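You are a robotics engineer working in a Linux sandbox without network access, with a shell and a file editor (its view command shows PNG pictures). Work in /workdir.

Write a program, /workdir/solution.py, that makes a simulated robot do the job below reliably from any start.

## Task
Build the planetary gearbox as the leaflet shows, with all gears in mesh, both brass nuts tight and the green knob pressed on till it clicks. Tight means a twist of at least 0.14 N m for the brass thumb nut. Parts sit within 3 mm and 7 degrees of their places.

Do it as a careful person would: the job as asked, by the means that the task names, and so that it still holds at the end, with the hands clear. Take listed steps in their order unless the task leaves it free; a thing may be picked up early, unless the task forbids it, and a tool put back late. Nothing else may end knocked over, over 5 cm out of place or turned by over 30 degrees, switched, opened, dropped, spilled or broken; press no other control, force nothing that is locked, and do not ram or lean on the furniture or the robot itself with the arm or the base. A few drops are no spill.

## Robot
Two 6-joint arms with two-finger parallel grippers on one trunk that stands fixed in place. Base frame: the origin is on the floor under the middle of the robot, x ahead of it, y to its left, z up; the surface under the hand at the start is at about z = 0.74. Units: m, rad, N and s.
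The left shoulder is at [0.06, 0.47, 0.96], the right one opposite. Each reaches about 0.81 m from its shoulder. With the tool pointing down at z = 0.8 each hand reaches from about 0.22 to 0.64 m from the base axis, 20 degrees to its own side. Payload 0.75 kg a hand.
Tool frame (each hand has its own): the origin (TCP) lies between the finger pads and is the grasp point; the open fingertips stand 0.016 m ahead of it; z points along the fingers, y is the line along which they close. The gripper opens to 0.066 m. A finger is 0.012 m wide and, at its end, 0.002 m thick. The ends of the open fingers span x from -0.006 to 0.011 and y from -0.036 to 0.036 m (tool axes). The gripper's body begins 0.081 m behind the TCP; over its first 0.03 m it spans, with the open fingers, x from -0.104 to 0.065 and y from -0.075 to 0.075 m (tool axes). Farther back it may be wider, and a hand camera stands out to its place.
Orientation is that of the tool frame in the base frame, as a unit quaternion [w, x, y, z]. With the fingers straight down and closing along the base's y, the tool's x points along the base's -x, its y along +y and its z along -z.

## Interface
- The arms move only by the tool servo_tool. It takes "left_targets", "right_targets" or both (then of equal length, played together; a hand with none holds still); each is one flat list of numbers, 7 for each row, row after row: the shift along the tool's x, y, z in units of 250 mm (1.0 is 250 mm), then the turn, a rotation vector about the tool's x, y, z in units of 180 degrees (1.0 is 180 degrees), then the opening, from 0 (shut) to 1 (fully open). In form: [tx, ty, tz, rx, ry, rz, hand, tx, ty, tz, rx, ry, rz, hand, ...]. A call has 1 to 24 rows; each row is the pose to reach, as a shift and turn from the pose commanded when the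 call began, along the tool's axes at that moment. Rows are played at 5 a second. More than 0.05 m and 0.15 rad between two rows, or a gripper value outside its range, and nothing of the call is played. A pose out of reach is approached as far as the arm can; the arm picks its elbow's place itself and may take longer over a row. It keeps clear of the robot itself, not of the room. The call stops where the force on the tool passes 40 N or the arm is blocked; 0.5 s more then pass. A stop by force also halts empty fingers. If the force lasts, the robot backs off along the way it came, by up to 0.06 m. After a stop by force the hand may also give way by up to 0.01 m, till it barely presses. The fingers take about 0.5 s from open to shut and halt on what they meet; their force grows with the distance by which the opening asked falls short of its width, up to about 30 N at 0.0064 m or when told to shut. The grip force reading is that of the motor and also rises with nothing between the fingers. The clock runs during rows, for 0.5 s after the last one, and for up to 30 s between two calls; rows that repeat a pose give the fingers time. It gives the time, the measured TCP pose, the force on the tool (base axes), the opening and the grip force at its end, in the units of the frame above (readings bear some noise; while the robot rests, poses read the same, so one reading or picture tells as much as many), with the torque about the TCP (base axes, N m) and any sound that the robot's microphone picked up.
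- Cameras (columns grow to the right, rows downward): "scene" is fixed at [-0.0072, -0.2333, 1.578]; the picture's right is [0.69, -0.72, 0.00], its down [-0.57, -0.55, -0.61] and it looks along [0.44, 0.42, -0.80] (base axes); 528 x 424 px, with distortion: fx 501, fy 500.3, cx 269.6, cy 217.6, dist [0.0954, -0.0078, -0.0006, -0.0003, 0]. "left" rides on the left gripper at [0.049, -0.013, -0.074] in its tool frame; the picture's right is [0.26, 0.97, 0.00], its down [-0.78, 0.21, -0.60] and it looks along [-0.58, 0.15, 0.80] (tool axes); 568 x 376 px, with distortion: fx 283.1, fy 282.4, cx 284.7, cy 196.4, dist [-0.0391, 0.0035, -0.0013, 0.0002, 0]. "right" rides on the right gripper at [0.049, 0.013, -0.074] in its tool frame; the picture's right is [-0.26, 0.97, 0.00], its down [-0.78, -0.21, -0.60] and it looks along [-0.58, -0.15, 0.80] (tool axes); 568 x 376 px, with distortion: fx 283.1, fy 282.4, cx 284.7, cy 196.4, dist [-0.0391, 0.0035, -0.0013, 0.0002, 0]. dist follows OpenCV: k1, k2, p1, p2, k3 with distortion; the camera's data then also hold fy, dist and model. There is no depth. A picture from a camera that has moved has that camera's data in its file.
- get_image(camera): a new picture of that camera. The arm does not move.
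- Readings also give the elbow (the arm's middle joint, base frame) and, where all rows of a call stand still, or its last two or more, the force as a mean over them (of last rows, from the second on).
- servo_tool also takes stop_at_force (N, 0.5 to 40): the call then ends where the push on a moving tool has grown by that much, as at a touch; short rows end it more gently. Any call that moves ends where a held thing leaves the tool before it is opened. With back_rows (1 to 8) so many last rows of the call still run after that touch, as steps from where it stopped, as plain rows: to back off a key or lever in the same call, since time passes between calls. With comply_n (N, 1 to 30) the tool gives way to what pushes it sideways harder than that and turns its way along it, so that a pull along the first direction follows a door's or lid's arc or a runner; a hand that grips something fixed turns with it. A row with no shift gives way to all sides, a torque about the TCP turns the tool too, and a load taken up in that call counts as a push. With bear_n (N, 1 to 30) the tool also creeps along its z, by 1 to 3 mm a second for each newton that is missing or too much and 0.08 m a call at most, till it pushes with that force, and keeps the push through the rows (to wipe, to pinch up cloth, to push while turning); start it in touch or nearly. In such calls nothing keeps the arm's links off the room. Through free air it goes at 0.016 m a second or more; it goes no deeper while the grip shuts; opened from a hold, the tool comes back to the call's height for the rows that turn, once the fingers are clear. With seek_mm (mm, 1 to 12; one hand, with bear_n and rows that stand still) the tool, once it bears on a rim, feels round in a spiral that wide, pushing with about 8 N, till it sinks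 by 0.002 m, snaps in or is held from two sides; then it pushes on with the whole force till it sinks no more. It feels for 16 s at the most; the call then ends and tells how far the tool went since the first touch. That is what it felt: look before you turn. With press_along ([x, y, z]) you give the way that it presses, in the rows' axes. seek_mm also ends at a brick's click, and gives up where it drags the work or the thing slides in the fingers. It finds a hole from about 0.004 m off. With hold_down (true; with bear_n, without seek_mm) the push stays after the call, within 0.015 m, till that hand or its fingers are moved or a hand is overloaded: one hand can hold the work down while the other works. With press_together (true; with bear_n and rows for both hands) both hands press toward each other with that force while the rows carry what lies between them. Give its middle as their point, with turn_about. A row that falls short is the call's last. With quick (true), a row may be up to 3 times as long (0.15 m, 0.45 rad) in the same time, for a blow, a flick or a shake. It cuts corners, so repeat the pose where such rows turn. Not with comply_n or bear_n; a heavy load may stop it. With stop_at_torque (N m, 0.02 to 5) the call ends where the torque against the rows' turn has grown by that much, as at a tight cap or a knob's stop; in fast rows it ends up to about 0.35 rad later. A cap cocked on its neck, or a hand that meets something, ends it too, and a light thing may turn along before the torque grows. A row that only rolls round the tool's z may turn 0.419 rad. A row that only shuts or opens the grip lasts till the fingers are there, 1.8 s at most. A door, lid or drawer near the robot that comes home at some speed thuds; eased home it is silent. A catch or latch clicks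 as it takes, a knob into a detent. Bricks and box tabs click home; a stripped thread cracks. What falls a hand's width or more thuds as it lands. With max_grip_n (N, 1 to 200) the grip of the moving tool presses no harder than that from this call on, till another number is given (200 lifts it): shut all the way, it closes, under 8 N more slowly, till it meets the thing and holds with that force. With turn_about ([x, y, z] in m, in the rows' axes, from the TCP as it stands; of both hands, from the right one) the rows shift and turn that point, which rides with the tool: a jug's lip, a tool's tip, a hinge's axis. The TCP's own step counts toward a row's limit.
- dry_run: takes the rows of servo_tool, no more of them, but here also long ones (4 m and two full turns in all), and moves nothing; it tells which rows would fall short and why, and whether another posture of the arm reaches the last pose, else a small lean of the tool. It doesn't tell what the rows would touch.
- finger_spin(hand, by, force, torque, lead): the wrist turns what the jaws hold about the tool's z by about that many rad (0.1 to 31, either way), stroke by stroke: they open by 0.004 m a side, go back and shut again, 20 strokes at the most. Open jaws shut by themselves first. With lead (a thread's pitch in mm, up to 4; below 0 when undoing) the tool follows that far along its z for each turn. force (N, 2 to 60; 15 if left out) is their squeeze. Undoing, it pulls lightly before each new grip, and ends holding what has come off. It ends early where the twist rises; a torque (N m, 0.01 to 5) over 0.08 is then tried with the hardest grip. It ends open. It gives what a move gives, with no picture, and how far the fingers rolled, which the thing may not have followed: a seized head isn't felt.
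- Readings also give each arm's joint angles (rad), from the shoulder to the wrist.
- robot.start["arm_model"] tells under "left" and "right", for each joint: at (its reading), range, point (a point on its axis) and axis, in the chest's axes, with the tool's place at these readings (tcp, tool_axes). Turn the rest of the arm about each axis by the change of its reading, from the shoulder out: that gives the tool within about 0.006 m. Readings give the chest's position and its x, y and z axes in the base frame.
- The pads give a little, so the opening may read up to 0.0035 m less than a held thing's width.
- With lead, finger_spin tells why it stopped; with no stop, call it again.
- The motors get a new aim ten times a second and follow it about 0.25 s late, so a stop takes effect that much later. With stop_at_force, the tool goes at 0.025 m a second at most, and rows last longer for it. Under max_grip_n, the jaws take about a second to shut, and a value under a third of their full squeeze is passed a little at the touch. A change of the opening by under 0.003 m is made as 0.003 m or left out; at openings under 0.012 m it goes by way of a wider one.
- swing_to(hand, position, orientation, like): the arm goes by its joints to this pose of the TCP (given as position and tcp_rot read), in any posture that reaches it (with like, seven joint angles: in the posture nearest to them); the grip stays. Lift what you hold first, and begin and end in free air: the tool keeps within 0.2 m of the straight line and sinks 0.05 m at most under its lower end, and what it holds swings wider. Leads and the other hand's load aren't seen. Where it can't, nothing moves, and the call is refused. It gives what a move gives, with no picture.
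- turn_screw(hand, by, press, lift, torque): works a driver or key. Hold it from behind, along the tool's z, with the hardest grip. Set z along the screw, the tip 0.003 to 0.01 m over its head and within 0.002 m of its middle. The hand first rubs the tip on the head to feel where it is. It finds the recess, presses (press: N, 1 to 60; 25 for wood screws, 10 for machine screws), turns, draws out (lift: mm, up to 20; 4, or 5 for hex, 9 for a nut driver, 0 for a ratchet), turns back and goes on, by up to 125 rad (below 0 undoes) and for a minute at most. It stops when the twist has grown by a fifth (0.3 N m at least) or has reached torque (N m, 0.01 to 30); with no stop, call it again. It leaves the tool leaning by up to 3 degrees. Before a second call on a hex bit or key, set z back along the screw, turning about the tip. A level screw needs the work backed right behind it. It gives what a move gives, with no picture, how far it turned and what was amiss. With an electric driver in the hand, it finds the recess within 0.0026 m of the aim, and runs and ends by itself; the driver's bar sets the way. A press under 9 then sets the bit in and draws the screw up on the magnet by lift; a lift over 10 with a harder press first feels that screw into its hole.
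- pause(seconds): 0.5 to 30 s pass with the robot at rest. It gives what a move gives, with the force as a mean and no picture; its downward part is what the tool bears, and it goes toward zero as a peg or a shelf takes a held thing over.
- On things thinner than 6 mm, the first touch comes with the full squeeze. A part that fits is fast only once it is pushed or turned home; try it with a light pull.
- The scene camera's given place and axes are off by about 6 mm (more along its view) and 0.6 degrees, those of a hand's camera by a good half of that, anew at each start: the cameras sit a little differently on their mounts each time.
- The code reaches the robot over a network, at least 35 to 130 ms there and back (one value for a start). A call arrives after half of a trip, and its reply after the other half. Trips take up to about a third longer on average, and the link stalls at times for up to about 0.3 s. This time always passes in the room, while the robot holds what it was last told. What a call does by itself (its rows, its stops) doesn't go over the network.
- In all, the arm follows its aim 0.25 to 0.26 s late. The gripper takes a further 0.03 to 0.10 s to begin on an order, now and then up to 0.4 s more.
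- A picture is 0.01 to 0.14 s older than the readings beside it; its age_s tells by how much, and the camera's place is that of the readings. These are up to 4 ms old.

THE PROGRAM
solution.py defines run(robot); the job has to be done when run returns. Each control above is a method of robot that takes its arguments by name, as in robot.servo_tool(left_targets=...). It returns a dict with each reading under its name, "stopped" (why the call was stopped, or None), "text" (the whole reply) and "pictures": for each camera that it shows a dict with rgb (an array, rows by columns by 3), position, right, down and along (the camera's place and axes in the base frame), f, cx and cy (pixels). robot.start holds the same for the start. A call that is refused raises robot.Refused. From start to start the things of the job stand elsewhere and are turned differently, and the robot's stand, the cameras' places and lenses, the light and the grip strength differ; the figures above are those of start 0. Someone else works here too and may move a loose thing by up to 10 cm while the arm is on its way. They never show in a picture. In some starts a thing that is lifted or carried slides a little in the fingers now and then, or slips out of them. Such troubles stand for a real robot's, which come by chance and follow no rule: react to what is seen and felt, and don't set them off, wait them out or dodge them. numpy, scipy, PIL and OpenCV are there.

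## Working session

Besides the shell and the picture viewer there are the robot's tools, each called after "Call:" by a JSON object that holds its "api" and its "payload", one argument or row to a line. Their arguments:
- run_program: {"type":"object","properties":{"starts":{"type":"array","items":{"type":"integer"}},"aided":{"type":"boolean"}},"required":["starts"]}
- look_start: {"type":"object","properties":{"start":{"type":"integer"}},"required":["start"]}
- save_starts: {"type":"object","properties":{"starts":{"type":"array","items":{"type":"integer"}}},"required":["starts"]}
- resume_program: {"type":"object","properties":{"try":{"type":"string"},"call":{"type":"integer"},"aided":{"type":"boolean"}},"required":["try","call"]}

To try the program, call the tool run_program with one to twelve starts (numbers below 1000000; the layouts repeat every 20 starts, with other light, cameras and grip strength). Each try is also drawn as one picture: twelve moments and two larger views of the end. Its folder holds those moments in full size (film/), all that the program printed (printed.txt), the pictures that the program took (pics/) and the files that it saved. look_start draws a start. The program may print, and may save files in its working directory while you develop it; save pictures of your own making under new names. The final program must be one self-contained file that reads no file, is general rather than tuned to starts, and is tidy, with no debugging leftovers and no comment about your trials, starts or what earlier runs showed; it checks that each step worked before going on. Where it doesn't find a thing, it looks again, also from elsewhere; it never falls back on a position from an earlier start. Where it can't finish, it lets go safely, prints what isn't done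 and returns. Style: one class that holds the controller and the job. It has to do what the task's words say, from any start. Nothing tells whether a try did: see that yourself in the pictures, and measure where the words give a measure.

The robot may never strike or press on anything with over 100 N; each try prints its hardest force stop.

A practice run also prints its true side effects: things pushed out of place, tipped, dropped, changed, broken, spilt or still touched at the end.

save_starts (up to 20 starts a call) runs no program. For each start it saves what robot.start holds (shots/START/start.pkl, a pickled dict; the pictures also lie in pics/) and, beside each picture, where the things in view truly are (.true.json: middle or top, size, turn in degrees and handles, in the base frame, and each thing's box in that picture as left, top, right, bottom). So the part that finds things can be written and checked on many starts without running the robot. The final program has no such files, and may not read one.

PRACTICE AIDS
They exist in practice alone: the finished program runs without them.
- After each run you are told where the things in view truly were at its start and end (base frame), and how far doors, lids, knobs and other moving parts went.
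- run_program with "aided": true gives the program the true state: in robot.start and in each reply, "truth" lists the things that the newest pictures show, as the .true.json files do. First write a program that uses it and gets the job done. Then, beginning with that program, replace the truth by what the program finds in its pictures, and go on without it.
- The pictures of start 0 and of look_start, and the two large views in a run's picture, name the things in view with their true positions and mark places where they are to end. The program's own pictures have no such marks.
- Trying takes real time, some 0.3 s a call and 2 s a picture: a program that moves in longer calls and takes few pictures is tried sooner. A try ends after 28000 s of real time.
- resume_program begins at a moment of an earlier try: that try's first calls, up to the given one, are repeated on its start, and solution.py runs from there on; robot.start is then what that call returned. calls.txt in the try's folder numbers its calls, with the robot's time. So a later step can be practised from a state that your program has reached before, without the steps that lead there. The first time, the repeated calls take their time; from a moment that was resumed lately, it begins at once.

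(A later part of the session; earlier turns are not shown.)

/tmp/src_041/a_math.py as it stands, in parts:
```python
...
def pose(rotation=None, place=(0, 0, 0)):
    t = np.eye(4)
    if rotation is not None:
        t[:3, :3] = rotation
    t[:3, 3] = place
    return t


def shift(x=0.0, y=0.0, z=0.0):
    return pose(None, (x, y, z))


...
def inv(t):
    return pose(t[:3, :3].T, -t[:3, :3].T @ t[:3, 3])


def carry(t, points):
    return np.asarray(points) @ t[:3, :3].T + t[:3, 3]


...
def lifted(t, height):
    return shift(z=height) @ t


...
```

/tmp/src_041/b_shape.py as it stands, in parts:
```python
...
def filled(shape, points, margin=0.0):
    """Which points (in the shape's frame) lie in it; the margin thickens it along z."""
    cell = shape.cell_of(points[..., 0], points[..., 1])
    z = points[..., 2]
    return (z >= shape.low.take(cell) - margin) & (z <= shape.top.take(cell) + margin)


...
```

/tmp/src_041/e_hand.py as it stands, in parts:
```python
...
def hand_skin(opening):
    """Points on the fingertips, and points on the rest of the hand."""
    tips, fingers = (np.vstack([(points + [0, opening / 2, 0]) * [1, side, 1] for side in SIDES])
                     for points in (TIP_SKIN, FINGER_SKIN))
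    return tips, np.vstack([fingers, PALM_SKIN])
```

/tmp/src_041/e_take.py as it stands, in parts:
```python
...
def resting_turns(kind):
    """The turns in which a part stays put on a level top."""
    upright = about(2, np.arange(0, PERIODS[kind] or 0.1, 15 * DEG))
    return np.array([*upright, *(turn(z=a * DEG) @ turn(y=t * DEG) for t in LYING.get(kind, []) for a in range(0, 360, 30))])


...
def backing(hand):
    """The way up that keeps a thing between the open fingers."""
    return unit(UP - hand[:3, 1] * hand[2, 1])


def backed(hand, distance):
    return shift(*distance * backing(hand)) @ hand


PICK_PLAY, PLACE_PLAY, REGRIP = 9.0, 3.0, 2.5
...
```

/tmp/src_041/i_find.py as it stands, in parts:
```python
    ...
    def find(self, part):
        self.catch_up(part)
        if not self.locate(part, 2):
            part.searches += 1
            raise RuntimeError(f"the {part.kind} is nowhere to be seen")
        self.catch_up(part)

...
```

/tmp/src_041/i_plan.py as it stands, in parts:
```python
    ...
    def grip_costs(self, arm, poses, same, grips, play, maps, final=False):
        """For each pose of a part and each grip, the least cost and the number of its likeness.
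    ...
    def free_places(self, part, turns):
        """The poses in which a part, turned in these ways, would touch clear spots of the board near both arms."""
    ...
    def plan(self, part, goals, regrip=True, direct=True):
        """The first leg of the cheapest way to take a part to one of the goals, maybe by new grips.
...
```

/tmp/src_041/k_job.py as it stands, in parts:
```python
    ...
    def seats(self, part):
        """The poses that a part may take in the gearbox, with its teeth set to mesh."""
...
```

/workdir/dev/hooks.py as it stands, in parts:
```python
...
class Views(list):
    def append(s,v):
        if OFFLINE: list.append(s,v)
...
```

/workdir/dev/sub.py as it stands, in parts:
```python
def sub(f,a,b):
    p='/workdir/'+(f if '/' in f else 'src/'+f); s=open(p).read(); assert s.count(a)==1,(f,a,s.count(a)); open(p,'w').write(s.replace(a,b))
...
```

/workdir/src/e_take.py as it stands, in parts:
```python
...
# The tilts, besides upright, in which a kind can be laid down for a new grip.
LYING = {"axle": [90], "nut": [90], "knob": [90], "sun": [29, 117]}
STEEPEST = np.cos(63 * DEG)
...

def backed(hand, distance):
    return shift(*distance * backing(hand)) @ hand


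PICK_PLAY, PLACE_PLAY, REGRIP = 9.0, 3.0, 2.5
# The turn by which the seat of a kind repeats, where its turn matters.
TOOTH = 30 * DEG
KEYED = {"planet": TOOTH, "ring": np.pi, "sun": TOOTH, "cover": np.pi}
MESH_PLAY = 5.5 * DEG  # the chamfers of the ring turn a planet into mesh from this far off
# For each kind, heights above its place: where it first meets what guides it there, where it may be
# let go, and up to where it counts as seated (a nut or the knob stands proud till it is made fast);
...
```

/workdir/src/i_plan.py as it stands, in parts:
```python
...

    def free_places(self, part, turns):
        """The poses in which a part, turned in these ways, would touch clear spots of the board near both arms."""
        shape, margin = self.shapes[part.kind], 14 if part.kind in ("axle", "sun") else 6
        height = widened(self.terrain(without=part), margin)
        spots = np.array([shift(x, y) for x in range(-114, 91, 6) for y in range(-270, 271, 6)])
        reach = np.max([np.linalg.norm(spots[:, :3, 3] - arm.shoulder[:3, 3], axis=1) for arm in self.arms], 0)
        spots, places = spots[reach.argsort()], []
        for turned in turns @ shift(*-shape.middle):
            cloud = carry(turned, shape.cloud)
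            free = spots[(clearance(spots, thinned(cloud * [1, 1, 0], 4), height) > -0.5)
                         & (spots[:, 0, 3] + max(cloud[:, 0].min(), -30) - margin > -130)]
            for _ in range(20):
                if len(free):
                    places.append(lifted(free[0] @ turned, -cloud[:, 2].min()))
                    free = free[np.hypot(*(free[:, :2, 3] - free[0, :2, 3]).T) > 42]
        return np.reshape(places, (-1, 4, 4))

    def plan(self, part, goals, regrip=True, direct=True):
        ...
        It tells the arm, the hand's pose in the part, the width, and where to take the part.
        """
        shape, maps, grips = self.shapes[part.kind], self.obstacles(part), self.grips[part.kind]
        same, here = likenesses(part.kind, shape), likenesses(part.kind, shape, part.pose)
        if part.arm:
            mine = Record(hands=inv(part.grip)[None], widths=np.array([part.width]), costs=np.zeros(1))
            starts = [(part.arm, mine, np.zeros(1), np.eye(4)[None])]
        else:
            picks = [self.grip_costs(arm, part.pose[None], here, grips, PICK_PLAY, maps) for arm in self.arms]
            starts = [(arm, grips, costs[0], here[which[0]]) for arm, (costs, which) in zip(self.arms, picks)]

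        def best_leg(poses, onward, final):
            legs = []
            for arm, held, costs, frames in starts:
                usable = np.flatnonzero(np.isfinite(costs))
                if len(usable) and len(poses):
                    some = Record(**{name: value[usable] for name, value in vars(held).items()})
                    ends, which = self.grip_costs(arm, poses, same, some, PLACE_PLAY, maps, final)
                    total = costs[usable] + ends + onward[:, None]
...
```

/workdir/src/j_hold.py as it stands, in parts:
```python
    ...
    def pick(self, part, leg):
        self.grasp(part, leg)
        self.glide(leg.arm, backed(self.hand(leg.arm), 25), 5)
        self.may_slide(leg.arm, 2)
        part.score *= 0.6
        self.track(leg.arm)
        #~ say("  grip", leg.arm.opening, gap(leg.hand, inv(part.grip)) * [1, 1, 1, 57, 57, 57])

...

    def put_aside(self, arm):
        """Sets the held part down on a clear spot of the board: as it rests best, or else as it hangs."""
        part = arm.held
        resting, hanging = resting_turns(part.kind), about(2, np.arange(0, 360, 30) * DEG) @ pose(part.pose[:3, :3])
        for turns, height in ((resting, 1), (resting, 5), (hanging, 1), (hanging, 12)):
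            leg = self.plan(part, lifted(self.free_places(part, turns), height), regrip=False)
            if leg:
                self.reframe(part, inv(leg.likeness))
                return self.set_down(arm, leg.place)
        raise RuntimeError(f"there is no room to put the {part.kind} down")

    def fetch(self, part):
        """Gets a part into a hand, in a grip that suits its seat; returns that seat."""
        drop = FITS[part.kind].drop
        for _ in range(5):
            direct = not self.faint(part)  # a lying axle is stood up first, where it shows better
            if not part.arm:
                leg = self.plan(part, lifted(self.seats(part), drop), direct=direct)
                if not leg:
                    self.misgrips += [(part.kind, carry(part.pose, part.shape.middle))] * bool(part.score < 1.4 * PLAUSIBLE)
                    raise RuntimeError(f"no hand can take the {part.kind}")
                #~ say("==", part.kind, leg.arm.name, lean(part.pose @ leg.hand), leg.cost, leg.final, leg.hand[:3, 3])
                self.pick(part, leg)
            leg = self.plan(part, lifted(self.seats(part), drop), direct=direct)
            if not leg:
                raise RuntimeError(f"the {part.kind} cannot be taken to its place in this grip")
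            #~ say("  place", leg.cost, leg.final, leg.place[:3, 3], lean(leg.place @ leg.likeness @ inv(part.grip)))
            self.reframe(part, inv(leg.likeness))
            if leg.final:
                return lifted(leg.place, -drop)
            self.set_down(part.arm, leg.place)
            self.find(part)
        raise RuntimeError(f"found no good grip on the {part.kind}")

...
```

```bash
cd /workdir; grep -n "TROUBLE" runs/041_start142/said.txt | cut -c1-160; awk '/== sun/{f=1} f{print; n++} n>95{exit}' runs/041_start142/said.txt | cut -c1-170
```

```text
428:[518] TROUBLE the fingers do not get round the sun 
437:[536] TROUBLE the fingers do not get round the sun 
446:[553] TROUBLE the fingers do not get round the sun 
456:[572] TROUBLE the fingers do not get round the sun 
465:[588] TROUBLE the fingers do not get round the sun 
[512] == sun right -37.01 4.16 False [ 0.42 -2.38 29.35]
[514]   sees sun 0.39 304 err [0.7 1.7 0. ] true [ -48. -390.    1.] tilt 118/117
[516]   sees sun 0.38 285 err [-0.9  0.8 -0.3] true [ -46. -390.    2.] tilt 118/117
[517]    reach [-1.87 -0.43] 16.31 23.27
[518]   sees sun 0.37 289 err [-1.4 -0.4 -0.2] true [ -45. -389.    2.] tilt 118/117
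[518]   at [-11.95   0.16 -11.56   2.51  -0.39  -1.51]
[518] TROUBLE the fingers do not get round the sun 
[518] SNAP trouble
[529]   inspect sun [0.33 0.24] err [-0.2 -0.1  0.7] true [ -47. -388.    1.] tilt 116/117
[529] == sun right 41.33 4.44 False [ 0.83 -2.27 29.35]
[532]   sees sun 0.37 133 err [-0.5  0.5  1.7] true [ -47. -388.    1.] tilt 113/117
[534]   sees sun 0.34 169 err [-0.6  0.7  1.3] true [ -47. -388.    1.] tilt 113/117
[535]    reach [-2.47 -0.31] 9.44 4.41
[536]   sees sun 0.14 158 err [-4.7  0.8  0.3] true [ -43. -388.    2.] tilt 113/117
[536]   at [ 6.18  2.28 -7.19 -0.39  0.09 -0.01]
[536] TROUBLE the fingers do not get round the sun 
[536] SNAP trouble
[547]   inspect sun [0.   0.35 0.04] err [0.1 0.3 0.1] true [ -27. -398.    2.] tilt 117/117
[547] == sun right -38.47 5.05 False [-2.13 -1.23 29.57]
[549]   sees sun 0.41 304 err [ 0.3  0.6 -0.2] true [ -27. -398.    2.] tilt 119/117
[551]   sees sun 0.37 289 err [ 0.2 -0.1  0.7] true [ -27. -397.    1.] tilt 119/117
[552]    reach [-0.72 -7.04] 14.73 11.24
[553]   sees sun 0.17 289 err [ 0.2 -4.1  0.8] true [ -27. -393.    1.] tilt 119/117
[553]   at [-13.01   5.22  -7.22  -0.4   -1.09  -0.59]
[553] TROUBLE the fingers do not get round the sun 
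[553] SNAP trouble
[554] STOP right stopped in row 3 (right hand): the held thing left the tool; the commanded pose is now the [ 0.08  0.41  2.39  1.87  0.62 -2.33] []
[565]   inspect sun [0.36 0.35] err [-0.5  0.3  1.2] true [ -25. -394.    1.] tilt 116/117
[565] == sun right 32.24 5.37 False [-2.16 -1.25 29.78]
[568]   sees sun 0.34 201 err [-0.2  0.5  1.4] true [ -25. -394.    1.] tilt 115/117
[570]   sees sun 0.35 236 err [-0.1  0.6  1.1] true [ -25. -394.    1.] tilt 115/117
[571]    reach [-2.51 -0.62] 11.08 4.79
[572]   sees sun 0.35 234 err [ 0.2 -0.2  0.4] true [ -25. -393.    2.] tilt 115/116
[572]   at [ 7.08  0.42 -9.27 -0.44  1.21 -0.23]
[572] TROUBLE the fingers do not get round the sun 
[572] SNAP trouble
[582]   inspect sun [0.34 0.33] err [0.4 0.5 0.7] true [ -25. -393.    1.] tilt 117/117
[582] == sun right -37.70 5.63 False [-2.13 -1.23 29.57]
[584]   sees sun 0.41 293 err [0.4 0.8 0.5] true [ -25. -393.    1.] tilt 118/117
[586]   sees sun 0.37 291 err [0.  0.1 0.8] true [ -25. -392.    1.] tilt 118/117
[587]    reach [-2.59 -2.51] 11.25 6.89
[588]   sees sun 0.31 256 err [-3.6 -2.1  1.9] true [ -22. -391.    1.] tilt 118/117
[588]   at [-10.24   1.03  -4.46  -0.09  -0.82  -0.84]
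[588] TROUBLE the fingers do not get round the sun 
[588] SNAP trouble
[600]   inspect sun [0.35 0.35] err [0.3 0.6 0.8] true [ -22. -391.    1.] tilt 117/117
[600] == sun right 33.01 6.55 False [-2.16 -1.25 29.78]
[603]   sees sun 0.35 188 err [0.7 0.8 1.4] true [ -22. -391.    1.] tilt 115/117
[605]   sees sun 0.34 230 err [0.6 0.9 1.1] true [ -22. -391.    1.] tilt 115/117
[606]    reach [2.01 0.56] 5.00 -2.90
[607]    reach [1.94 0.93] 1.33 -3.10
[608]    reach [-0.46  0.37] 0.63 -2.51
[609]   sees sun 0.33 255 err [0.6 0.9 0.9] true [ -22. -391.    1.] tilt 115/117
[609]   at [ 0.69  0.29 -1.12 -0.47  0.52 -0.27]
[610]   shut 10.50 12.00 [ 0.29  0.12 -1.03 -0.43  0.35 -0.1 ]
[612]   sees sun 0.37 212 err [0.4 0.7 0.5] true [ -21. -394.   25.] tilt 115/116
[612]   regain 0.37 0.21 0.33 0.32 [-0.66 -0.35  0.46 -0.   -0.93 -0.72]
[612]   grip 10.50 [ 0.22 -0.08 -0.7  -0.85  0.38  0.13]
[612]   place 4.41 False [-90.42 -99.66   3.21] -55.62
[616]   sees sun 0.23 199 err [ 0.3 -0.5  0.4] true [-96. -90.  43.] tilt 28/31
[616]   regain 0.23 0.24 0.23 0.21 [ 1.86  0.1  -0.36  0.53 -2.4   4.48]
[617]    reach [ 0.34 -0.88] 7.53 -1.67
[618]    reach [ 0.41 -0.15] 2.52 -2.03
[619]    reach [0.58 0.22] -0.69 -1.70
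[627]   inspect sun [0.62 0.63] err [-0.4 -0.5  0.1] true [-94. -90.  22.] tilt 28/29
[627] == sun left -2.86 0.39 True [-0.53  0.91 27.73]
[631]   sees sun 0.50 181 err [-0.7  0.2  0.6] true [-94. -90.  22.] tilt 28/29
[633]   sees sun 0.53 177 err [-0.7  0.2  0.8] true [-94. -90.  22.] tilt 28/29
[634]    reach [-0.02 -0.81] 6.84 0.03
[635]    reach [-1.19  0.77] 3.68 -0.18
[636]    reach [-0.99 -0.57] 0.75 -1.11
[637]   sees sun 0.47 161 err [-0.6  0.1  0.4] true [-94. -90.  22.] tilt 29/29
[637]   at [ 0.    1.09 -1.    0.17  0.67  0.09]
[638]   shut 10.50 12.00 [-0.04  0.95 -0.73  0.27  0.62  0.08]
[640]   sees sun 0.60 125 err [-0.8  0.4  0.8] true [-92. -90.  48.] tilt 29/29
[640]   grip 10.50 [-0.05  0.35 -1.03 -0.38  1.17  0.57]
[640]   place 0.22 True [ 0.16 -0.36 17.92] 26.19
[640] SNAP held sun
[643]   sees sun 0.51 123 err [0.3 0.1 1. ] true [ 0.  1. 67.] tilt 0/2
[645]   sees sun 0.48 120 err [-0.3  0.   0.3] true [-2.  2. 57.] tilt 1/1
[645]    in [ 2.65 -2.45] 17.33 -0.15 tilt 0.59 F -0.79 0
[647]   sees sun 0.50 123 err [-0.4  0.3  0.4] true [ 0.  0. 57.] tilt 0/1
[647]    in [ 0.58 -0.54] 17.48 -0.04 tilt 0.19 F -1.57 0
[649]   sees sun 0.48 122 err [-0.2  0.1  0.2] true [ 0.  0. 55.] tilt 0/1
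[649]    in [ 0.46 -0.15] 15.26 -0.18 tilt 0.33 F -0.84 0
[651]   sees sun 0.49 122 err [ 0.3 -0.3 -0.2] true [ 0.  0. 53.] tilt 0/1
[651]    in [-0.11  0.15] 12.88 -0.01 tilt 0.30 F -0.12 0
[653]   sees sun 0.55 118 err [-0.2 -0.2  0.2] true [ 1.  0. 49.] tilt 0/1
[653]    in [-0.59 -0.03] 9.31 0.71 tilt 0.25 F -1.21 0
[655]   sees sun 0.48 121 err [-0.5  0.1  0. ] true [ 2. -1. 48.] tilt 0/1
[655]    in [-1.38  0.63] 8.11 0.46 tilt 0.29 F -0.10 0
[657]   sees sun 0.50 118 err [-0.2  0.3  0.1] true [ 1. -1. 45.] tilt 0/1
[657]    in [-0.38  0.33] 5.21 0.17 tilt 0.38 F -0.37 0
[659]   sees sun 0.51 120 err [ 0.2 -0.4  0.3] true [ 1. -1. 45.] tilt 0/0
[659]    in [-0.75  0.85] 5.37 0.00 tilt 0.40 F 2.93 1
[661]   sees sun 0.47 115 err [-0.4 -0.4  0.1] true [ 1.  0. 42.] tilt 1/1
```

```bash
cd /workdir; cat src/c_kit.py src/b_shape.py; cat dev/t19.py; grep -h "== sun" runs/03[3-9]*/said.txt runs/04*/said.txt | cut -c1-100
```

```text
# ---------------------------------------------------------------- the kit

TABLE = -12.0
PAINTS = {"table": (112, 113, 118), "finger": (32, 30, 29), "wood": (175, 160, 140),
          "label": (230, 220, 209), "black": (60, 58, 58), "grey": (135, 132, 131),
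          "white": (208, 197, 186), "orange": (195, 103, 58), "teal": (52, 135, 130),
          "yellow": (178, 146, 40), "green": (72, 143, 70), "plate": (150, 144, 146),
          "brass": (170, 133, 58), "steel": (125, 120, 118)}
COLOURS = np.array(list(PAINTS.values()), float)
MIRRORS = np.array([name in ("brass", "steel") for name in PAINTS])
SIDES = (-1, 1)
THIRDS = (0, 120 * DEG, 240 * DEG)
STUD, ORBIT = 62.0, 30.0


def ears(z0, z1, paint):
    return [(outline, z0, z1, paint, 0) for s in SIDES
            for outline in (disc(9.5, 0, s * STUD), box(-9, 9, *sorted((s * 50, s * STUD))))]


def board_layers():
    layers = [(box(-129.8, 129.8, -319.7, 319.7), TABLE, 0, "wood", 0),
              (box(-125, -111, -65, 65), -1, 0, "label", 0)]
    layers += [(box(*sorted((a * x0, a * 62.7)), *sorted((b * y0, b * 81.5))), 0, 5, "orange", 0)
               for a in SIDES for b in SIDES for x0, y0 in ((56, 59.1), (40.1, 75))]
    for x, y, radius, height in ((-100, 105, 9, 8), (-100, 145, 9, 8), (-100, 185, 9, 8),
                                 (-70, 255, 15, 9), (-35, -285, 12, 9)):
        layers += [(disc(radius, x, y), 0, height, "grey", 0), (disc(5.55, x, y), 0, height, None, 0)]
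    return layers


def housing_layers():
    layers = [(box(-55.8, 55.8, -74.7, 74.7), 0, 6, "plate", 0)] + ears(6, 24, "black")
    for outer, inner, height in ((54, 47.25, 24), (38.9, 34.65, 14), (17.9, 13.4, 11)):
        layers += [(disc(outer), 6, height, "black", 0), (disc(inner), 6, height, None, 0),
                   (disc(inner), 0, 6, "plate", 0)]
    return layers + [(disc(2.8, 0, s * STUD), 24, 54, "steel", 1) for s in SIDES]


def part_layers():
    gear = cogs(12, [(12.1, 2.1), (15, 1.2), (17.2, 0.6)])
    gaps = spun(cogs(36, [(43.3, 3.1), (45, 2.8), (48, 0.8)]), 5 * DEG)
    arms = [(spun(outline, a), 7, 17, "teal", 0)
            for a in THIRDS for outline in (box(0, 26, -8, 8), disc(9, ORBIT))]
    spokes = [(spun(box(-6, 6, -48, 48), a), 3, 9, "white", 0) for a in (0, 90 * DEG)]
    return {
        "bearing": [(disc(13), 0, 8, "steel", 0.4), (disc(12.2), 0, 8, "plate", 0),
                    (disc(11.1), 0, 8, "black", 0), (disc(7.15), 0, 8, "plate", 0),
                    (disc(5.4), 0, 8, None, 0)],
        "carrier": [(disc(5), 0, 7, "teal", 0.7), (disc(12), 7, 17, "teal", 0)] + arms
        + [(spun(disc(5.2, ORBIT), a), 9, 17, None, 0.7) for a in THIRDS]
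        + [(disc(4.85), 9.5, 17, None, 0.7)],
        "axle": [(disc(5), 0, 24, "steel", 1)],
        "planet": [(gear, 0, 14, "orange", 0.4), (disc(5.2), 0, 14, None, 0.6)],
        "ring": [(disc(54.1), 0, 14, "grey", 0)] + ears(0, 14, "grey") + [(gaps, 0, 14, None, 0.3)]
        + [(disc(3.1, 0, s * STUD), 0, 14, None, 0.7) for s in SIDES],
        "sun": [(disc(4.5), 0, 7, "yellow", 0.7), (gear, 7, 21, "yellow", 0.4),
                (disc(6), 21, 35.5, "yellow", 0.3), (disc(4), 35.5, 46, "yellow", 0.7)],
        "cover": [(disc(54), 0, 9, "white", 0), (disc(47), 0, 9, None, 0)] + ears(0, 9, "white") + spokes
        + [(disc(13.1), 2, 13, "white", 0.3), (disc(6.25), 2, 13, None, 0.7)]
        + [(disc(3.1, 0, s * STUD), 0, 9, None, 0.7) for s in SIDES],
        "nut": [(disc(6.9), 0, 4, "brass", 0.3), (disc(10.25), 4, 13, "brass", 0.7),
                (disc(3.1), 0, 13, None, 0.5)],
        "knob": [(disc(15.6), 0, 14, "green", 1.1), (disc(4), 0, 11, None, 0.5)],
        # A lying axle mirrors the table, and shows only as the image of the lamps in it.
        "streak": [(box(0, 1, -4, 4), 0, 24, "black", 0), (disc(1.4, 2.4), 1, 23, "label", 0)],
    }


# ---------------------------------------------------------------- shapes

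def disc(radius, x=0.0, y=0.0):
    a = np.linspace(0, 2 * np.pi, max(32, int(4 * radius)), endpoint=False)
    return np.c_[x + radius * np.cos(a), y + radius * np.sin(a)]


def box(x0, x1, y0, y1):
    return np.array([[x0, y0], [x1, y0], [x1, y1], [x0, y1]], float)


def spun(outline, angle):
    return outline @ turn(z=angle)[:2, :2].T


def cogs(count, flank):
    """An outline with a lobe on the x axis; flank lists (radius, half width), inside first."""
    half = np.array([[np.sqrt(r * r - w * w), -w] for r, w in flank])
    lobe = np.r_[half, half[::-1] * [1, -1]]
    return np.vstack([spun(lobe, 2 * np.pi * k / count) for k in range(count)])


def filled(shape, points, margin=0.0):
    """Which points (in the shape's frame) lie in it; the margin thickens it along z."""
    cell = shape.cell_of(points[..., 0], points[..., 1])
    z = points[..., 2]
    return (z >= shape.low.take(cell) - margin) & (z <= shape.top.take(cell) + margin)


def make_shape(layers, cell=0.25, spacing=0.8):
    """A solid of prisms (outline, z0, z1, paint, bevel); the paint None cuts the prism away.

    It is kept as a map of its lower and of its upper face, with points along its edges.
    """
    corners = np.vstack([layer[0] for layer in layers])
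    solid = [layer for layer in layers if layer[3]]
    lo = np.r_[corners.min(0) - 1, min(layer[1] for layer in solid)]
    hi = np.r_[corners.max(0) + 1, max(layer[2] for layer in solid)]
    nx, ny = np.ceil((hi - lo)[:2] / cell).astype(int) + 1

    def cell_of(x, y):
        column = np.clip(((x - lo[0]) / cell + 0.5).astype(np.int32), 0, nx - 1)
        return np.clip(((y - lo[1]) / cell + 0.5).astype(np.int32), 0, ny - 1) * nx + column

    low, top = np.full((ny, nx), 1e3, np.float32), np.full((ny, nx), -1e3, np.float32)
    paints = np.zeros((ny, nx), np.uint8)
    for outline, z0, z1, paint, _ in layers:
        mask = np.zeros((ny, nx), np.uint8)
        cv2.fillPoly(mask, [np.round((outline - lo[:2]) / cell * 16).astype(np.int32)], 1, shift=4)
        mask = mask > 0
        if paint:
            paints[mask & (top <= z1 + 0.01)] = list(PAINTS).index(paint)
            low[mask], top[mask] = np.minimum(low[mask], z0), np.maximum(top[mask], z1)
        else:
            from_top, from_below = mask & (top <= z1 + 0.01), mask & (low >= z0 - 0.01)
            top[from_top] = np.minimum(top[from_top], z0)
            low[from_below] = np.maximum(low[from_below], z1)
    shape = Record(lo=lo, hi=hi, low=low, top=top, paints=paints, cell_of=cell_of, walls=[])

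    edges = []
    for index, (outline, z0, z1, paint, bevel) in enumerate(layers):
        sides = np.roll(outline, -1, 0) - outline
        outward = np.c_[unit(sides)[:, ::-1] * ([1, -1] if paint else [-1, 1]), np.zeros(len(sides))]
        shape.walls.append(Record(corners=outline, outward=outward, z0=z0 + bevel, z1=z1 - bevel,
                                  index=index))
        counts = np.maximum(1, np.round(np.linalg.norm(sides, axis=1) / spacing).astype(int))
        side = np.repeat(np.arange(len(sides)), counts)
        along = np.concatenate([(np.arange(n) + 0.5) / n for n in counts])
        flat, normal = outline[side] + sides[side] * along[:, None], outward[side]
        for level, z in enumerate((z0, z1)):
            points = np.c_[flat, np.full(len(flat), z)]
            probes = [points + normal * a + UP * b for a in (-0.45, 0.45) for b in (-0.1, 0.1)]
            full = np.array([filled(shape, probe) for probe in probes])
            inner, outer = (paints.take(cell_of(*probes[k].T[:2])) for k in (0, 2))
            keep = (full.sum(0) % 2 == 1) | (full[0] & full[2] & ~full[1] & (inner != outer))
            cap = np.where(full[0] ^ full[2], 1.0, -1.0)[:, None] * UP
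            cut = (full.sum(0) == 1)[:, None] * bevel
            edges.append(np.c_[points, np.cross(UP, normal), normal, cap, cut,
                               np.full(len(flat), 3 * index + level)][keep])
    shape.edges = np.vstack(edges)
    shape.middle = (lo + hi) / 2
    return shape


def surface_points(shape):
    """Points a millimetre apart all over a shape."""
    grid = np.stack(np.meshgrid(*(np.linspace(a, b, int(b - a) + 1) for a, b in zip(shape.lo, shape.hi))), -1)
    full = filled(shape, grid, 0.01)
    return grid[full & ~binary_erosion(full)]


def outline_points(shape, eye):
    """Points on the edges and wall silhouettes that an eye (in the shape's frame) may see.

    Each row holds the place, the edge's direction, the width of its bevel and its number.
    """
    e = shape.edges
    view = unit(eye - e[:, :3])
    wall, cap = (e[:, 6:9] * view).sum(1), (e[:, 9:12] * view).sum(1)
    on_wall = np.where((wall > 0) & (cap > 0), 0.5, np.abs(cap) > np.abs(wall))
    places = e[:, :3] - e[:, 12:13] * (e[:, 9:12] * on_wall[:, None] + e[:, 6:9] * (1 - on_wall[:, None]))
    rows = [np.c_[places, e[:, 3:6], e[:, 12:]]]
    for w in shape.walls:
        levels = np.arange(w.z0 + 0.5, w.z1 - 0.4, 0.8)
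        facing = ((eye[:2] - w.corners) * w.outward[:, :2]).sum(1) > 0
        at = np.flatnonzero(facing != np.roll(facing, 1))
        if len(levels) and len(at):
            k = np.repeat(at, len(levels))
            normal = unit(w.outward[k] + w.outward[k - 1])
            points = np.c_[w.corners[k], np.tile(levels, len(at))]
            keep = filled(shape, points - 0.4 * normal) & ~filled(shape, points + 0.5 * normal)
            rows.append(np.c_[points, np.tile([*UP, 0, 3 * w.index + 2], (len(k), 1))][keep])
    return np.vstack(rows)


from replay import *
import time
ns=code(); globals().update({k:v for k,v in ns.items() if k not in('run','print')})
D=pickle.load(open('dev/survey.pkl','rb'))
NAME={'bearing':'bearing','carrier':'carrier','axle':'axle','planet':'planet gear','ring':'ring gear','sun':'sun','cover':'cover','nut':'nut','knob':'knob'}
class R: start=pickle.load(open('runs/010_start100/tape.pkl','rb'))['start']
t0=time.time(); b=GearboxBuilder(R); print('init',time.time()-t0,{k:len(g.hands) for k,g in b.grips.items()},[len(x) for x in hand_skin(20)])
import resource; print('MB',resource.getrusage(resource.RUSAGE_SELF).ru_maxrss//1024)
def lean(h): return np.arctan2(h[2,0],-h[2,2])/DEG
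try: POSES=pickle.load(open('dev/poses.pkl','rb'))
except Exception: POSES={}
for run in sys.argv[1:]:
    d=D['010_start'+run]; restore(b,d['snap'])
    if run not in POSES:
        V=[Record(**v) for v in d['views']]
        for v in V: v.image=v.image.astype(np.float32)
        for kind in CUES:
            for p,t in zip([p for p in b.parts if p.kind==kind],[t for t in d['truth'] if NAME[kind] in t['name']]):
                sc,w=best_pose(kind,b.shapes,(1,*t['at'][:2],int(kind=='axle' and 45<t['tilt']<135)),V,b.scene(),b.terrain()); b.put(p,w,np.ones(6))
        POSES[run]=[p.pose for p in b.parts]; pickle.dump(POSES,open('dev/poses.pkl','wb'))
    for p,w in zip(b.parts,POSES[run]):
        if w is not None: b.put(p,w,np.ones(6))
    print('==',run); n={}; t0=time.time()
    for p in b.parts:
        if p.pose is None: continue
        k=n[p.kind]=n.get(p.kind,-1)+1; C=b.parts[1].pose
        G={'bearing':lambda:[shift(z=6)],'carrier':lambda:[shift(z=7)@turn(z=a*DEG) for a in range(0,120,10)],'axle':lambda:[C@turn(z=k*120*DEG)@shift(30,0,9)],'planet':lambda:[C@turn(z=k*120*DEG)@shift(30,0,17)],
           'ring':lambda:[shift(z=24)],'sun':lambda:[shift(z=17)],'cover':lambda:[shift(z=38)],'nut':lambda:[shift(0,62*(2*k-1),47)],'knob':lambda:[shift(z=52)]}[p.kind]()
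        line=f'{p.kind[:4]}{tilt(p.pose)/DEG:.0f}:'
        for _ in range(4):
            L=b.plan(p,lifted(np.array(G),FITS[p.kind].drop),direct=not b.faint(p))
            if L is None: line+=' NONE'; b.put(p,G[0],np.ones(6)); break
            same=likenesses(p.kind,b.shapes[p.kind]); 
            line+=f" {L.arm.name[0]}{lean(p.pose@L.hand):.0f}"+('' if L.final else f">({L.place[0,3]:.0f},{L.place[1,3]:.0f},t{tilt(L.place)/DEG:.0f})")+f" c{L.cost:.1f}"
            b.put(p,G[L.goal] if L.final else lifted(L.place,-1),np.ones(6))
            if L.final: break
        print(line,end=' | ')
    print(round(time.time()-t0),'s')
print('MB',resource.getrusage(resource.RUSAGE_SELF).ru_maxrss//1024)
[636] == sun right 15.00 3.09 False [-0.11  0.64 27.59]
[666] == sun left 30.00 0.39 True [ 0.22 -1.23 27.83]
[575] == sun right 40.00 1.24 True [-1.39  0.8  28.08]
[508] == sun right -40.13 4.25 False [ 0.42 -2.38 29.35]
[520] == sun right 36.45 4.40 False [ 0.43 -2.42 29.57]
[549] == sun left -4.00 0.40 True [-0.36  0.99 27.73]
[794] == sun right 20.00 0.30 True [-0.55  0.66 27.65]
[513] == sun right 15.00 3.04 False [ 0.22  0.61 27.59]
[544] == sun left 25.00 0.34 True [ 0.68 -0.81 27.73]
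[742] == sun right 20.00 3.06 False [ 0.15  0.84 27.65]
[775] == sun left 25.00 0.34 True [-0.   -1.06 27.73]
[613] == sun right -49.36 1.91 True [-0.8  -1.39 28.08]
[661] == sun right 20.00 0.29 True [ 0.    0.86 27.65]
[568] == sun right 35.00 0.58 True [-0.92  1.1  27.95]
[485] == sun right 25.00 0.38 True [-0.91  0.53 27.73]
[558] == sun right 20.00 0.31 True [-0.66  0.55 27.65]
[513] == sun right 15.00 2.96 False [ 0.11  0.64 27.59]
[543] == sun left 15.00 0.25 True [ 0.11 -0.64 27.59]
[917] == sun right 15.00 0.25 True [ 0.11  0.64 27.59]
[498] == sun right 35.00 0.74 True [-1.35  0.49 27.95]
[564] == sun right 20.00 2.98 False [ 0.55  0.66 27.65]
[592] == sun left 15.00 0.26 True [-0.22 -0.61 27.59]
[631] == sun right 35.00 0.58 True [ 0.    1.43 27.95]
[520] == sun right -40.43 4.25 False [ 0.42 -2.38 29.35]
[548] == sun left -9.67 0.43 True [-0.29  0.8  27.65]
[591] == sun right 25.00 0.34 True [-0.68  0.81 27.73]
[561] == sun right 40.00 2.13 True [-1.03  1.23 28.08]
[497] == sun right 25.00 0.34 True [-0.68  0.81 27.73]
[478] == sun right 1.19 3.08 False [-0.43 -1.17 27.83]
[504] == sun left 15.00 0.25 True [ 0.65 -0.   27.59]
[536] == sun right 40.00 1.65 True [-0.8   1.39 28.08]
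[592] == sun right 40.00 1.46 True [-0.8  -1.39 28.08]
[617] == sun right 15.00 2.96 False [-0.22  0.61 27.59]
[645] == sun left 15.00 0.26 True [-0.5  -0.42 27.59]
[539] == sun right -40.71 4.26 False [ 0.42 -2.38 29.35]
[569] == sun left -4.09 0.40 True [-0.81  0.68 27.73]
[550] == sun right 25.00 0.37 True [-0.91  0.53 27.73]
[650] == sun right 15.00 3.04 False [-0.42  0.5  27.59]
[678] == sun left 25.00 0.34 True [ 0.18 -1.04 27.73]
[540] == sun right -50.33 2.03 True [-0.   -1.61 28.08]
[573] == sun right -1.51 0.39 True [ 0.99  0.36 27.73]
[637] == sun right 20.00 3.07 False [ 0.15  0.84 27.65]
[665] == sun left 25.00 0.34 True [ 0.91 -0.53 27.73]
[544] == sun right 20.00 0.29 True [-0.15 -0.84 27.65]
[471] == sun right 15.00 2.96 False [-0.22  0.61 27.59]
[498] == sun left 15.00 0.25 True [-0.32 -0.56 27.59]
[512] == sun right -37.01 4.16 False [ 0.42 -2.38 29.35]
[529] == sun right 41.33 4.44 False [ 0.83 -2.27 29.35]
[547] == sun right -38.47 5.05 False [-2.13 -1.23 29.57]
[565] == sun right 32.24 5.37 False [-2.16 -1.25 29.78]
[582] == sun right -37.70 5.63 False [-2.13 -1.23 29.57]
[600] == sun right 33.01 6.55 False [-2.16 -1.25 29.78]
[627] == sun left -2.86 0.39 True [-0.53  0.91 27.73]
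[563] == sun right 15.00 3.04 False [-0.32  0.56 27.59]
[589] == sun left 25.00 0.34 True [ 0.18 -1.04 27.73]
[477] == sun right -48.96 1.91 True [ 0.28 -1.58 28.08]
[478] == sun right 35.00 0.75 True [-0.92  1.1  27.95]
[560] == sun right 20.00 2.98 False [ 0.84 -0.15 27.65]
[584] == sun left 15.00 0.25 True [ 0.11 -0.64 27.59]
```

```bash
cd /workdir; cat src/a_math.py; cp -r src /tmp/src_041b; PYTHONPATH=dev:$PYTHONPATH python - <<'EOF'
from sub import *
sub('e_take','''def backed(hand, distance):
    return shift(*distance * backing(hand)) @ hand
''','''def backed(hand, distance):
    return shift(*distance * backing(hand)) @ hand


def snags(shape, where, hand, width):
    """Tells if the fingers would meet an overhang of a part on their way down to this pose on it."""
    tips = hand_skin(width + 5)[0]
    way = np.arange(4, 26, 3)[:, None, None] * backing(hand)
    return filled(shape, carry(inv(where), carry(hand, np.r_[tips + (2, 0, 0), tips - (2, 0, 0)]) + way)).any()
''')
sub('e_take','"sun": [29, 117]}','"sun": [29]}')
sub('i_plan','''            picks = [self.grip_costs(arm, part.pose[None], here, grips, PICK_PLAY, maps) for arm in self.arms]
            starts = [(arm, grips, costs[0], here[which[0]]) for arm, (costs, which) in zip(self.arms, picks)]
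''','''            starts = []
            for arm in self.arms:
                (costs,), (which,) = self.grip_costs(arm, part.pose[None], here, grips, PICK_PLAY, maps)
                for k in np.flatnonzero(np.isfinite(costs)):
                    costs[k] += 8 * snags(shape, part.pose, part.pose @ here[which[k]] @ grips.hands[k], grips.widths[k])
                starts.append((arm, grips, costs, here[which]))
''')
sub('i_plan','''    def free_places(self, part, turns):
        """The poses in which a part, turned in these ways, would touch clear spots of the board near both arms."""''',
'''    def free_places(self, part, turns, shun=()):
        """The poses in which a part, turned in these ways, would touch clear spots of the board near both arms.

        They keep away from the places to shun.
        """''')
sub('i_plan','''        spots = np.array([shift(x, y) for x in range(-114, 91, 6) for y in range(-270, 271, 6)])
''','''        spots = np.array([shift(x, y) for x in range(-114, 91, 6) for y in range(-270, 271, 6)
                          if all(np.hypot(x - place[0, 3], y - place[1, 3]) > 105 for place in shun)])
''')
sub('j_hold','''    def put_aside(self, arm):''','''    def put_aside(self, arm, shun=()):''')
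sub('j_hold','''lifted(self.free_places(part, turns), height), regrip=False)''','''lifted(self.free_places(part, turns, shun), height), regrip=False)''')
sub('j_hold','''    def fetch(self, part):''','''    def make_room(self, part, goals, most):
        """Moves away a loose part without which this one could reach a goal at less than this cost."""
        ways = []
        for other in self.parts:
            if other is not part and other.pose is not None and not other.parent:
                where, other.pose = other.pose, None
                leg, other.pose = self.plan(part, goals), where
                ways += [(leg, other)] if leg and leg.cost < most else []
        if ways:
            leg, other = min(ways, key=lambda way: way[0].cost)
            shun = (part.pose, leg.place)
            self.find(other)
            move = self.plan(other, lifted(self.free_places(other, resting_turns(other.kind), shun), 1), regrip=False)
            if move:
                self.pick(other, move)
                self.put_aside(move.arm, shun)
                self.find(other)
                self.find(part)

    def fetch(self, part):''')
sub('j_hold','''                leg = self.plan(part, lifted(self.seats(part), drop), direct=direct)
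                if not leg:
                    self.misgrips''','''                leg = self.plan(part, lifted(self.seats(part), drop), direct=direct)
                if not leg or leg.cost > 12:
                    self.make_room(part, lifted(self.seats(part), drop), leg.cost - 3 if leg else np.inf)
                    leg = self.plan(part, lifted(self.seats(part), drop), direct=direct)
                if not leg:
                    self.misgrips''')
EOF
PYTHONPATH=dev:$PYTHONPATH python dev/t19.py 100 101 102 103 109 114 2>&1 | cut -c1-900
```

```text
"""Assembles the planetary gearbox kit with two arms, guided by the hand cameras.

Lengths are in mm. The work frame has its origin on the top of the kit board, under the
middle of the housing, with x away from the robot and z up. Poses are 4 x 4 matrices.
"""
from types import SimpleNamespace as Record

import cv2
import numpy as np
from scipy.linalg import block_diag
from scipy.ndimage import binary_erosion
from scipy.spatial import ConvexHull
from scipy.spatial.transform import Rotation

DEG = np.pi / 180
UP = np.array([0.0, 0.0, 1.0])


# ---------------------------------------------------------------- poses

def unit(v):
    return v / (np.linalg.norm(v, axis=-1, keepdims=True) + 1e-12)


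def wrap(angle, period=2 * np.pi):
    return (angle + period / 2) % period - period / 2


def mean_angle(angles, period):
    return np.angle(np.exp(2j * np.pi * np.array(angles) / period).sum()) * period / (2 * np.pi)


def beyond(v, size):
    """What is left of a vector when it is shortened by this much."""
    return unit(v) * max(0.0, np.linalg.norm(v) - size)


def pose(rotation=None, place=(0, 0, 0)):
    t = np.eye(4)
    if rotation is not None:
        t[:3, :3] = rotation
    t[:3, 3] = place
    return t


def shift(x=0.0, y=0.0, z=0.0):
    return pose(None, (x, y, z))


def turn(x=0.0, y=0.0, z=0.0):
    return pose(cv2.Rodrigues(np.array([x, y, z], float))[0])


def inv(t):
    return pose(t[:3, :3].T, -t[:3, :3].T @ t[:3, 3])


def carry(t, points):
    return np.asarray(points) @ t[:3, :3].T + t[:3, 3]


def step(v):
    """The pose of a shift v[:3] and a rotation vector v[3:]."""
    return shift(*v[:3]) @ turn(*v[3:])


def gap(a, b):
    """The step that leads from pose a to pose b, in the axes of a."""
    d = inv(a) @ b
    return np.r_[d[:3, 3], Rotation.from_matrix(d[:3, :3]).as_rotvec()]


def lifted(t, height):
    return shift(z=height) @ t


def tilt(t):
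    return np.arccos(np.clip(t[2, 2], -1, 1))


def heading(t):
    return np.arctan2(t[1, 0] - t[0, 1], t[0, 0] + t[1, 1])


init 0.7556281089782715 {'bearing': 288, 'carrier': 188, 'axle': 216, 'planet': 144, 'ring': 1768, 'sun': 280, 'cover': 780, 'nut': 216, 'knob': 144} [568, 458]
MB 350
== 100
bear5: l15 c0.3 | carr16: l24 c0.3 | axle1: l14 c0.3 | axle2: l13 c0.3 | axle1: l16 c0.3 | plan21: l4 c0.3 | plan0: l15 c0.3 | plan1: l26 c0.4 | ring0: l15 c0.3 | sun29: r1>(-90,-174,t0) c3.1 l15 c0.3 | cove0: r35>(-60,-174,t0) c3.9 l15 c0.3 | nut2: l10 c0.3 | nut3: l17 c0.3 | knob4: l19 c0.3 | 12 s
== 101
bear1: l14>(-108,30,t0) c4.5 r35 c1.7 | carr0: l35 c1.9 | axle1: l14>(-108,30,t0) c4.2 r40 c1.5 | axle90: l-40>(-108,30,t0) c4.9 r30 c0.4 | axle88: l-38>(-108,30,t0) c4.6 r30 c0.4 | plan0: r40 c1.5 | plan1: r30 c0.4 | plan0: r-30 c1.6 | ring0: l35 c3.3 | sun1: r34 c0.6 | cove0: r-30 c2.1 | nut178: l38>(-108,36,t90) c6.7 r-50 c1.6 | nut52: r-7 c1.8 | knob26: r9 c0.5 | 16 s
== 102
bear3: l8 c0.3 | carr164: NONE | axle90: l-40>(-60,-102,t0) c6.6 l15 c0.3 | axle0: l15 c0.3 | axle1: l15 c0.3 | plan43: l-8 c0.6 | plan0: r35 c0.6 | plan0: r20 c0.3 | ring0: l15 c0.3 | sun115: r-40>(-90,-100,t29) c4.3 l-4 c0.4 | cove0: r-25 c1.9 | nut2: r13 c0.3 | nut3: r-42 c2.5 | knob5: r20 c0.3 | 11 s
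== 103
bear52: l-12 c2.5 | carr9: l7 c0.3 | axle1: l15 c0.3 | axle1: l14 c0.3 | axle2: l13 c0.3 | plan24: l1 c0.4 | plan1: r25 c0.3 | plan0: r20 c0.3 | ring0: l15 c0.3 | sun1: r24 c0.4 | cove0: r-25 c2.0 | nut4: l18 c0.3 | nut3: l32 c0.6 | knob4: r21 c0.4 | 1 s
== 109
bear2: l10 c0.3 | carr8: l18 c0.3 | axle1: l15 c0.3 | axle90: l35>(-24,96,t0) c5.7 l15 c0.3 | axle1: l19 c0.3 | plan0: r25 c0.3 | plan1: r14 c0.3 | plan1: r15 c0.3 | ring0: l-0 c0.4 | sun90: r-50 c1.8 | cove0: r-15 c0.9 | nut4: r11 c0.3 | nut3: r-26 c2.7 | knob5: r10 c0.3 | 6 s
Traceback (most recent call last):
  File "/workdir/dev/t19.py", line 13, in <module>
    d=D['010_start'+run]; restore(b,d['snap'])
      ~^^^^^^^^^^^^^^^^^
KeyError: '010_start114'Traceback (most recent call last):
  File "<stdin>", line 2, in <module>
  File "/workdir/dev/sub.py", line 2, in sub
    p='/workdir/'+(f if '/' in f else 'src/'+f); s=open(p).read(); assert s.count(a)==1,(f,a,s.count(a)); open(p,'w').write(s.replace(a,b))
                                                   ~~~~^^^
FileNotFoundError: [Errno 2] No such file or directory: '/workdir/src/e_take'
```

```bash
cd /workdir; PYTHONPATH=dev:$PYTHONPATH python - <<'EOF'
from sub import *
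sub('e_take.py','''def backed(hand, distance):
    return shift(*distance * backing(hand)) @ hand
''','''def backed(hand, distance):
    return shift(*distance * backing(hand)) @ hand


def snags(shape, where, hand, width):
    """Tells if the fingers would meet an overhang of a part on their way down to this pose on it."""
    tips = hand_skin(width + 5)[0]
    way = np.arange(4, 26, 3)[:, None, None] * backing(hand)
    return filled(shape, carry(inv(where), carry(hand, np.r_[tips + (2, 0, 0), tips - (2, 0, 0)]) + way)).any()
''')
sub('e_take.py','"sun": [29, 117]}','"sun": [29]}')
sub('i_plan.py','''            picks = [self.grip_costs(arm, part.pose[None], here, grips, PICK_PLAY, maps) for arm in self.arms]
            starts = [(arm, grips, costs[0], here[which[0]]) for arm, (costs, which) in zip(self.arms, picks)]
''','''            starts = []
            for arm in self.arms:
                (costs,), (which,) = self.grip_costs(arm, part.pose[None], here, grips, PICK_PLAY, maps)
                for k in np.flatnonzero(np.isfinite(costs)):
                    costs[k] += 6 * snags(shape, part.pose, part.pose @ here[which[k]] @ grips.hands[k], grips.widths[k])
                starts.append((arm, grips, costs, here[which]))
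''')
sub('i_plan.py','''    def free_places(self, part, turns):
        """The poses in which a part, turned in these ways, would touch clear spots of the board near both arms."""''',
'''    def free_places(self, part, turns, shun=()):
        """The poses in which a part, turned in these ways, would touch clear spots of the board near both arms.

        They keep away from the places to shun.
        """''')
sub('i_plan.py','''        spots = np.array([shift(x, y) for x in range(-114, 91, 6) for y in range(-270, 271, 6)])
''','''        spots = np.array([shift(x, y) for x in range(-114, 91, 6) for y in range(-270, 271, 6)
                          if all(np.hypot(x - place[0, 3], y - place[1, 3]) > 105 for place in shun)])
''')
sub('j_hold.py','''    def put_aside(self, arm):''','''    def put_aside(self, arm, shun=()):''')
sub('j_hold.py','''lifted(self.free_places(part, turns), height), regrip=False)''','''lifted(self.free_places(part, turns, shun), height), regrip=False)''')
sub('j_hold.py','''    def fetch(self, part):''','''    def make_room(self, part, goals, most):
        """Moves away a loose part without which this one could reach a goal at less than this cost."""
        ways = []
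        for other in self.parts:
            if other is not part and other.pose is not None and not other.parent:
                where, other.pose = other.pose, None
                leg, other.pose = self.plan(part, goals), where
                ways += [(leg, other)] if leg and leg.cost < most else []
        if ways:
            leg, other = min(ways, key=lambda way: way[0].cost)
            shun = (part.pose, leg.place)
            self.find(other)
            move = self.plan(other, lifted(self.free_places(other, resting_turns(other.kind), shun), 1), regrip=False)
            if move:
                self.pick(other, move)
                self.put_aside(move.arm, shun)
                self.find(other)
                self.find(part)

    def fetch(self, part):''')
sub('j_hold.py','''                leg = self.plan(part, lifted(self.seats(part), drop), direct=direct)
                if not leg:
                    self.misgrips''','''                leg = self.plan(part, lifted(self.seats(part), drop), direct=direct)
                if not leg or leg.cost > 12:
                    self.make_room(part, lifted(self.seats(part), drop), leg.cost - 3 if leg else np.inf)
                    leg = self.plan(part, lifted(self.seats(part), drop), direct=direct)
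                if not leg:
                    self.misgrips''')
EOF
PYTHONPATH=dev:$PYTHONPATH python dev/t19.py 100 101 102 103 104 105 106 107 108 109 2>&1 | cut -c1-900
```

```text
init 0.7440676689147949 {'bearing': 288, 'carrier': 188, 'axle': 216, 'planet': 144, 'ring': 1768, 'sun': 280, 'cover': 780, 'nut': 216, 'knob': 144} [568, 458]
MB 349
== 100
bear5: l15 c0.3 | carr16: l24 c0.3 | axle1: l14 c0.3 | axle2: l13 c0.3 | axle1: l16 c0.3 | plan21: l4 c0.3 | plan0: l15 c0.3 | plan1: l26 c0.4 | ring0: l15 c0.3 | sun29: r1>(-90,-174,t0) c3.1 l15 c0.3 | cove0: r35>(-60,-174,t0) c3.9 l15 c0.3 | nut2: l10 c0.3 | nut3: l17 c0.3 | knob4: l19 c0.3 | 12 s
== 101
bear1: l14>(-108,30,t0) c4.5 r35 c1.7 | carr0: l35 c1.9 | axle1: l14>(-108,30,t0) c4.2 r40 c1.5 | axle90: l-40>(-108,30,t0) c4.9 r30 c0.4 | axle88: l-38>(-108,30,t0) c4.6 r30 c0.4 | plan0: r40 c1.5 | plan1: r30 c0.4 | plan0: r-30 c1.6 | ring0: l35 c3.3 | sun1: r34 c0.6 | cove0: r-30 c2.1 | nut178: l38>(-108,36,t90) c6.7 r-50 c1.6 | nut52: r-7 c1.8 | knob26: r9 c0.5 | 16 s
== 102
bear3: l8 c0.3 | carr164: NONE | axle90: l-40>(-60,-102,t0) c6.6 l15 c0.3 | axle0: l15 c0.3 | axle1: l15 c0.3 | plan43: l-8 c0.6 | plan0: r35 c0.6 | plan0: r20 c0.3 | ring0: l15 c0.3 | sun115: r-41>(-65,-114,t29) c6.8 r1 c0.4 | cove0: r-25 c1.9 | nut2: r13 c0.3 | nut3: r-42 c2.5 | knob5: r20 c0.3 | 11 s
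== 103
bear52: l-12 c2.5 | carr9: l7 c0.3 | axle1: l15 c0.3 | axle1: l14 c0.3 | axle2: l13 c0.3 | plan24: l1 c0.4 | plan1: r25 c0.3 | plan0: r20 c0.3 | ring0: l15 c0.3 | sun1: r24 c0.4 | cove0: r-25 c2.0 | nut4: l18 c0.3 | nut3: l32 c0.6 | knob4: r21 c0.4 | 3 s
== 104
bear1: l34 c1.8 | carr21: l9 c0.5 | axle1: l34 c0.8 | axle1: r19 c0.3 | axle1: l39 c1.6 | plan1: r30 c0.4 | plan2: r18 c0.3 | plan0: r15 c0.3 | ring0: l30 c0.6 | sun1: r19 c0.3 | cove0: r-20 c1.1 | nut5: r10 c0.3 | nut6: r32 c1.3 | knob43: r-3 c0.6 | 2 s
== 105
bear3: l12 c0.4 | carr0: l15 c0.3 | axle1: l15 c0.3 | axle2: l13 c0.3 | axle3: l17 c0.3 | plan1: l14 c0.3 | plan1: r40 c1.6 | plan0: r40 c1.1 | ring23: l19 c0.8 | sun0: r40 c1.6 | cove0: r-40 c4.6 | nut179: l39>(-102,-24,t90) c6.7 r-50 c1.8 | nut4: l36 c1.1 | knob4: r36 c1.3 | 8 s
== 106
bear3: l12 c0.4 | carr37: l-6 c1.0 | axle88: l33>(-108,-84,t0) c4.8 l25 c0.3 | axle1: l14 c0.3 | axle0: l15 c0.3 | plan1: l30 c0.5 | plan0: l40 c1.9 | plan1: r14>(-102,-150,t0) c3.1 l25 c0.4 | ring0: l15 c0.3 | sun0: r15>(-96,-156,t0) c3.0 l25 c0.3 | cove0: r-40>(-72,-180,t0) c8.7 l30 c3.7 | nut4: l29 c0.4 | nut5: r11>(-108,-126,t0) c3.0 l20 c0.3 | knob24: l31 c1.0 | 17 s
== 107
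bear2: l24 c0.9 | carr19: l1 c0.3 | axle89: l34>(-102,-30,t0) c6.0 l25 c0.4 | axle1: l15 c0.3 | axle1: l29 c0.6 | plan0: l40 c2.0 | plan1: r19>(-102,-72,t0) c3.0 l20 c0.3 | plan0: r20>(-102,-72,t0) c3.4 l30 c0.6 | ring0: l30 c1.7 | sun1: r19>(-96,-72,t0) c3.1 l25 c0.3 | cove0: r35>(-60,-144,t0) c10.5 l35 c4.3 | nut2: l37 c0.7 | nut31: l9 c1.5 | knob5: r15>(-108,-72,t0) c3.1 l25 c0.3 | 18 s
== 108
bear8: l7 c0.4 | carr0: l15 c0.3 | axle1: l15 c0.3 | axle4: l14 c0.3 | axle3: l18 c0.3 | plan29: l-3 c0.4 | plan0: r40 c1.3 | plan1: r41 c1.2 | ring0: l-5 c0.7 | sun1: r39 c1.5 | cove0: r35>(-72,-138,t0) c6.3 l-30 c2.4 | nut44: r-8 c0.9 | nut3: r17>(-108,-72,t0) c3.0 l15 c0.3 | knob33: r7 c1.2 | 9 s
== 109
bear2: l10 c0.3 | carr8: l18 c0.3 | axle1: l15 c0.3 | axle90: l35>(-24,96,t0) c5.7 l15 c0.3 | axle1: l19 c0.3 | plan0: r25 c0.3 | plan1: r14 c0.3 | plan1: r15 c0.3 | ring0: l-0 c0.4 | sun90: r-50 c1.8 | cove0: r-15 c0.9 | nut4: r11 c0.3 | nut3: r-26 c2.7 | knob5: r10 c0.3 | 7 s
MB 593
```

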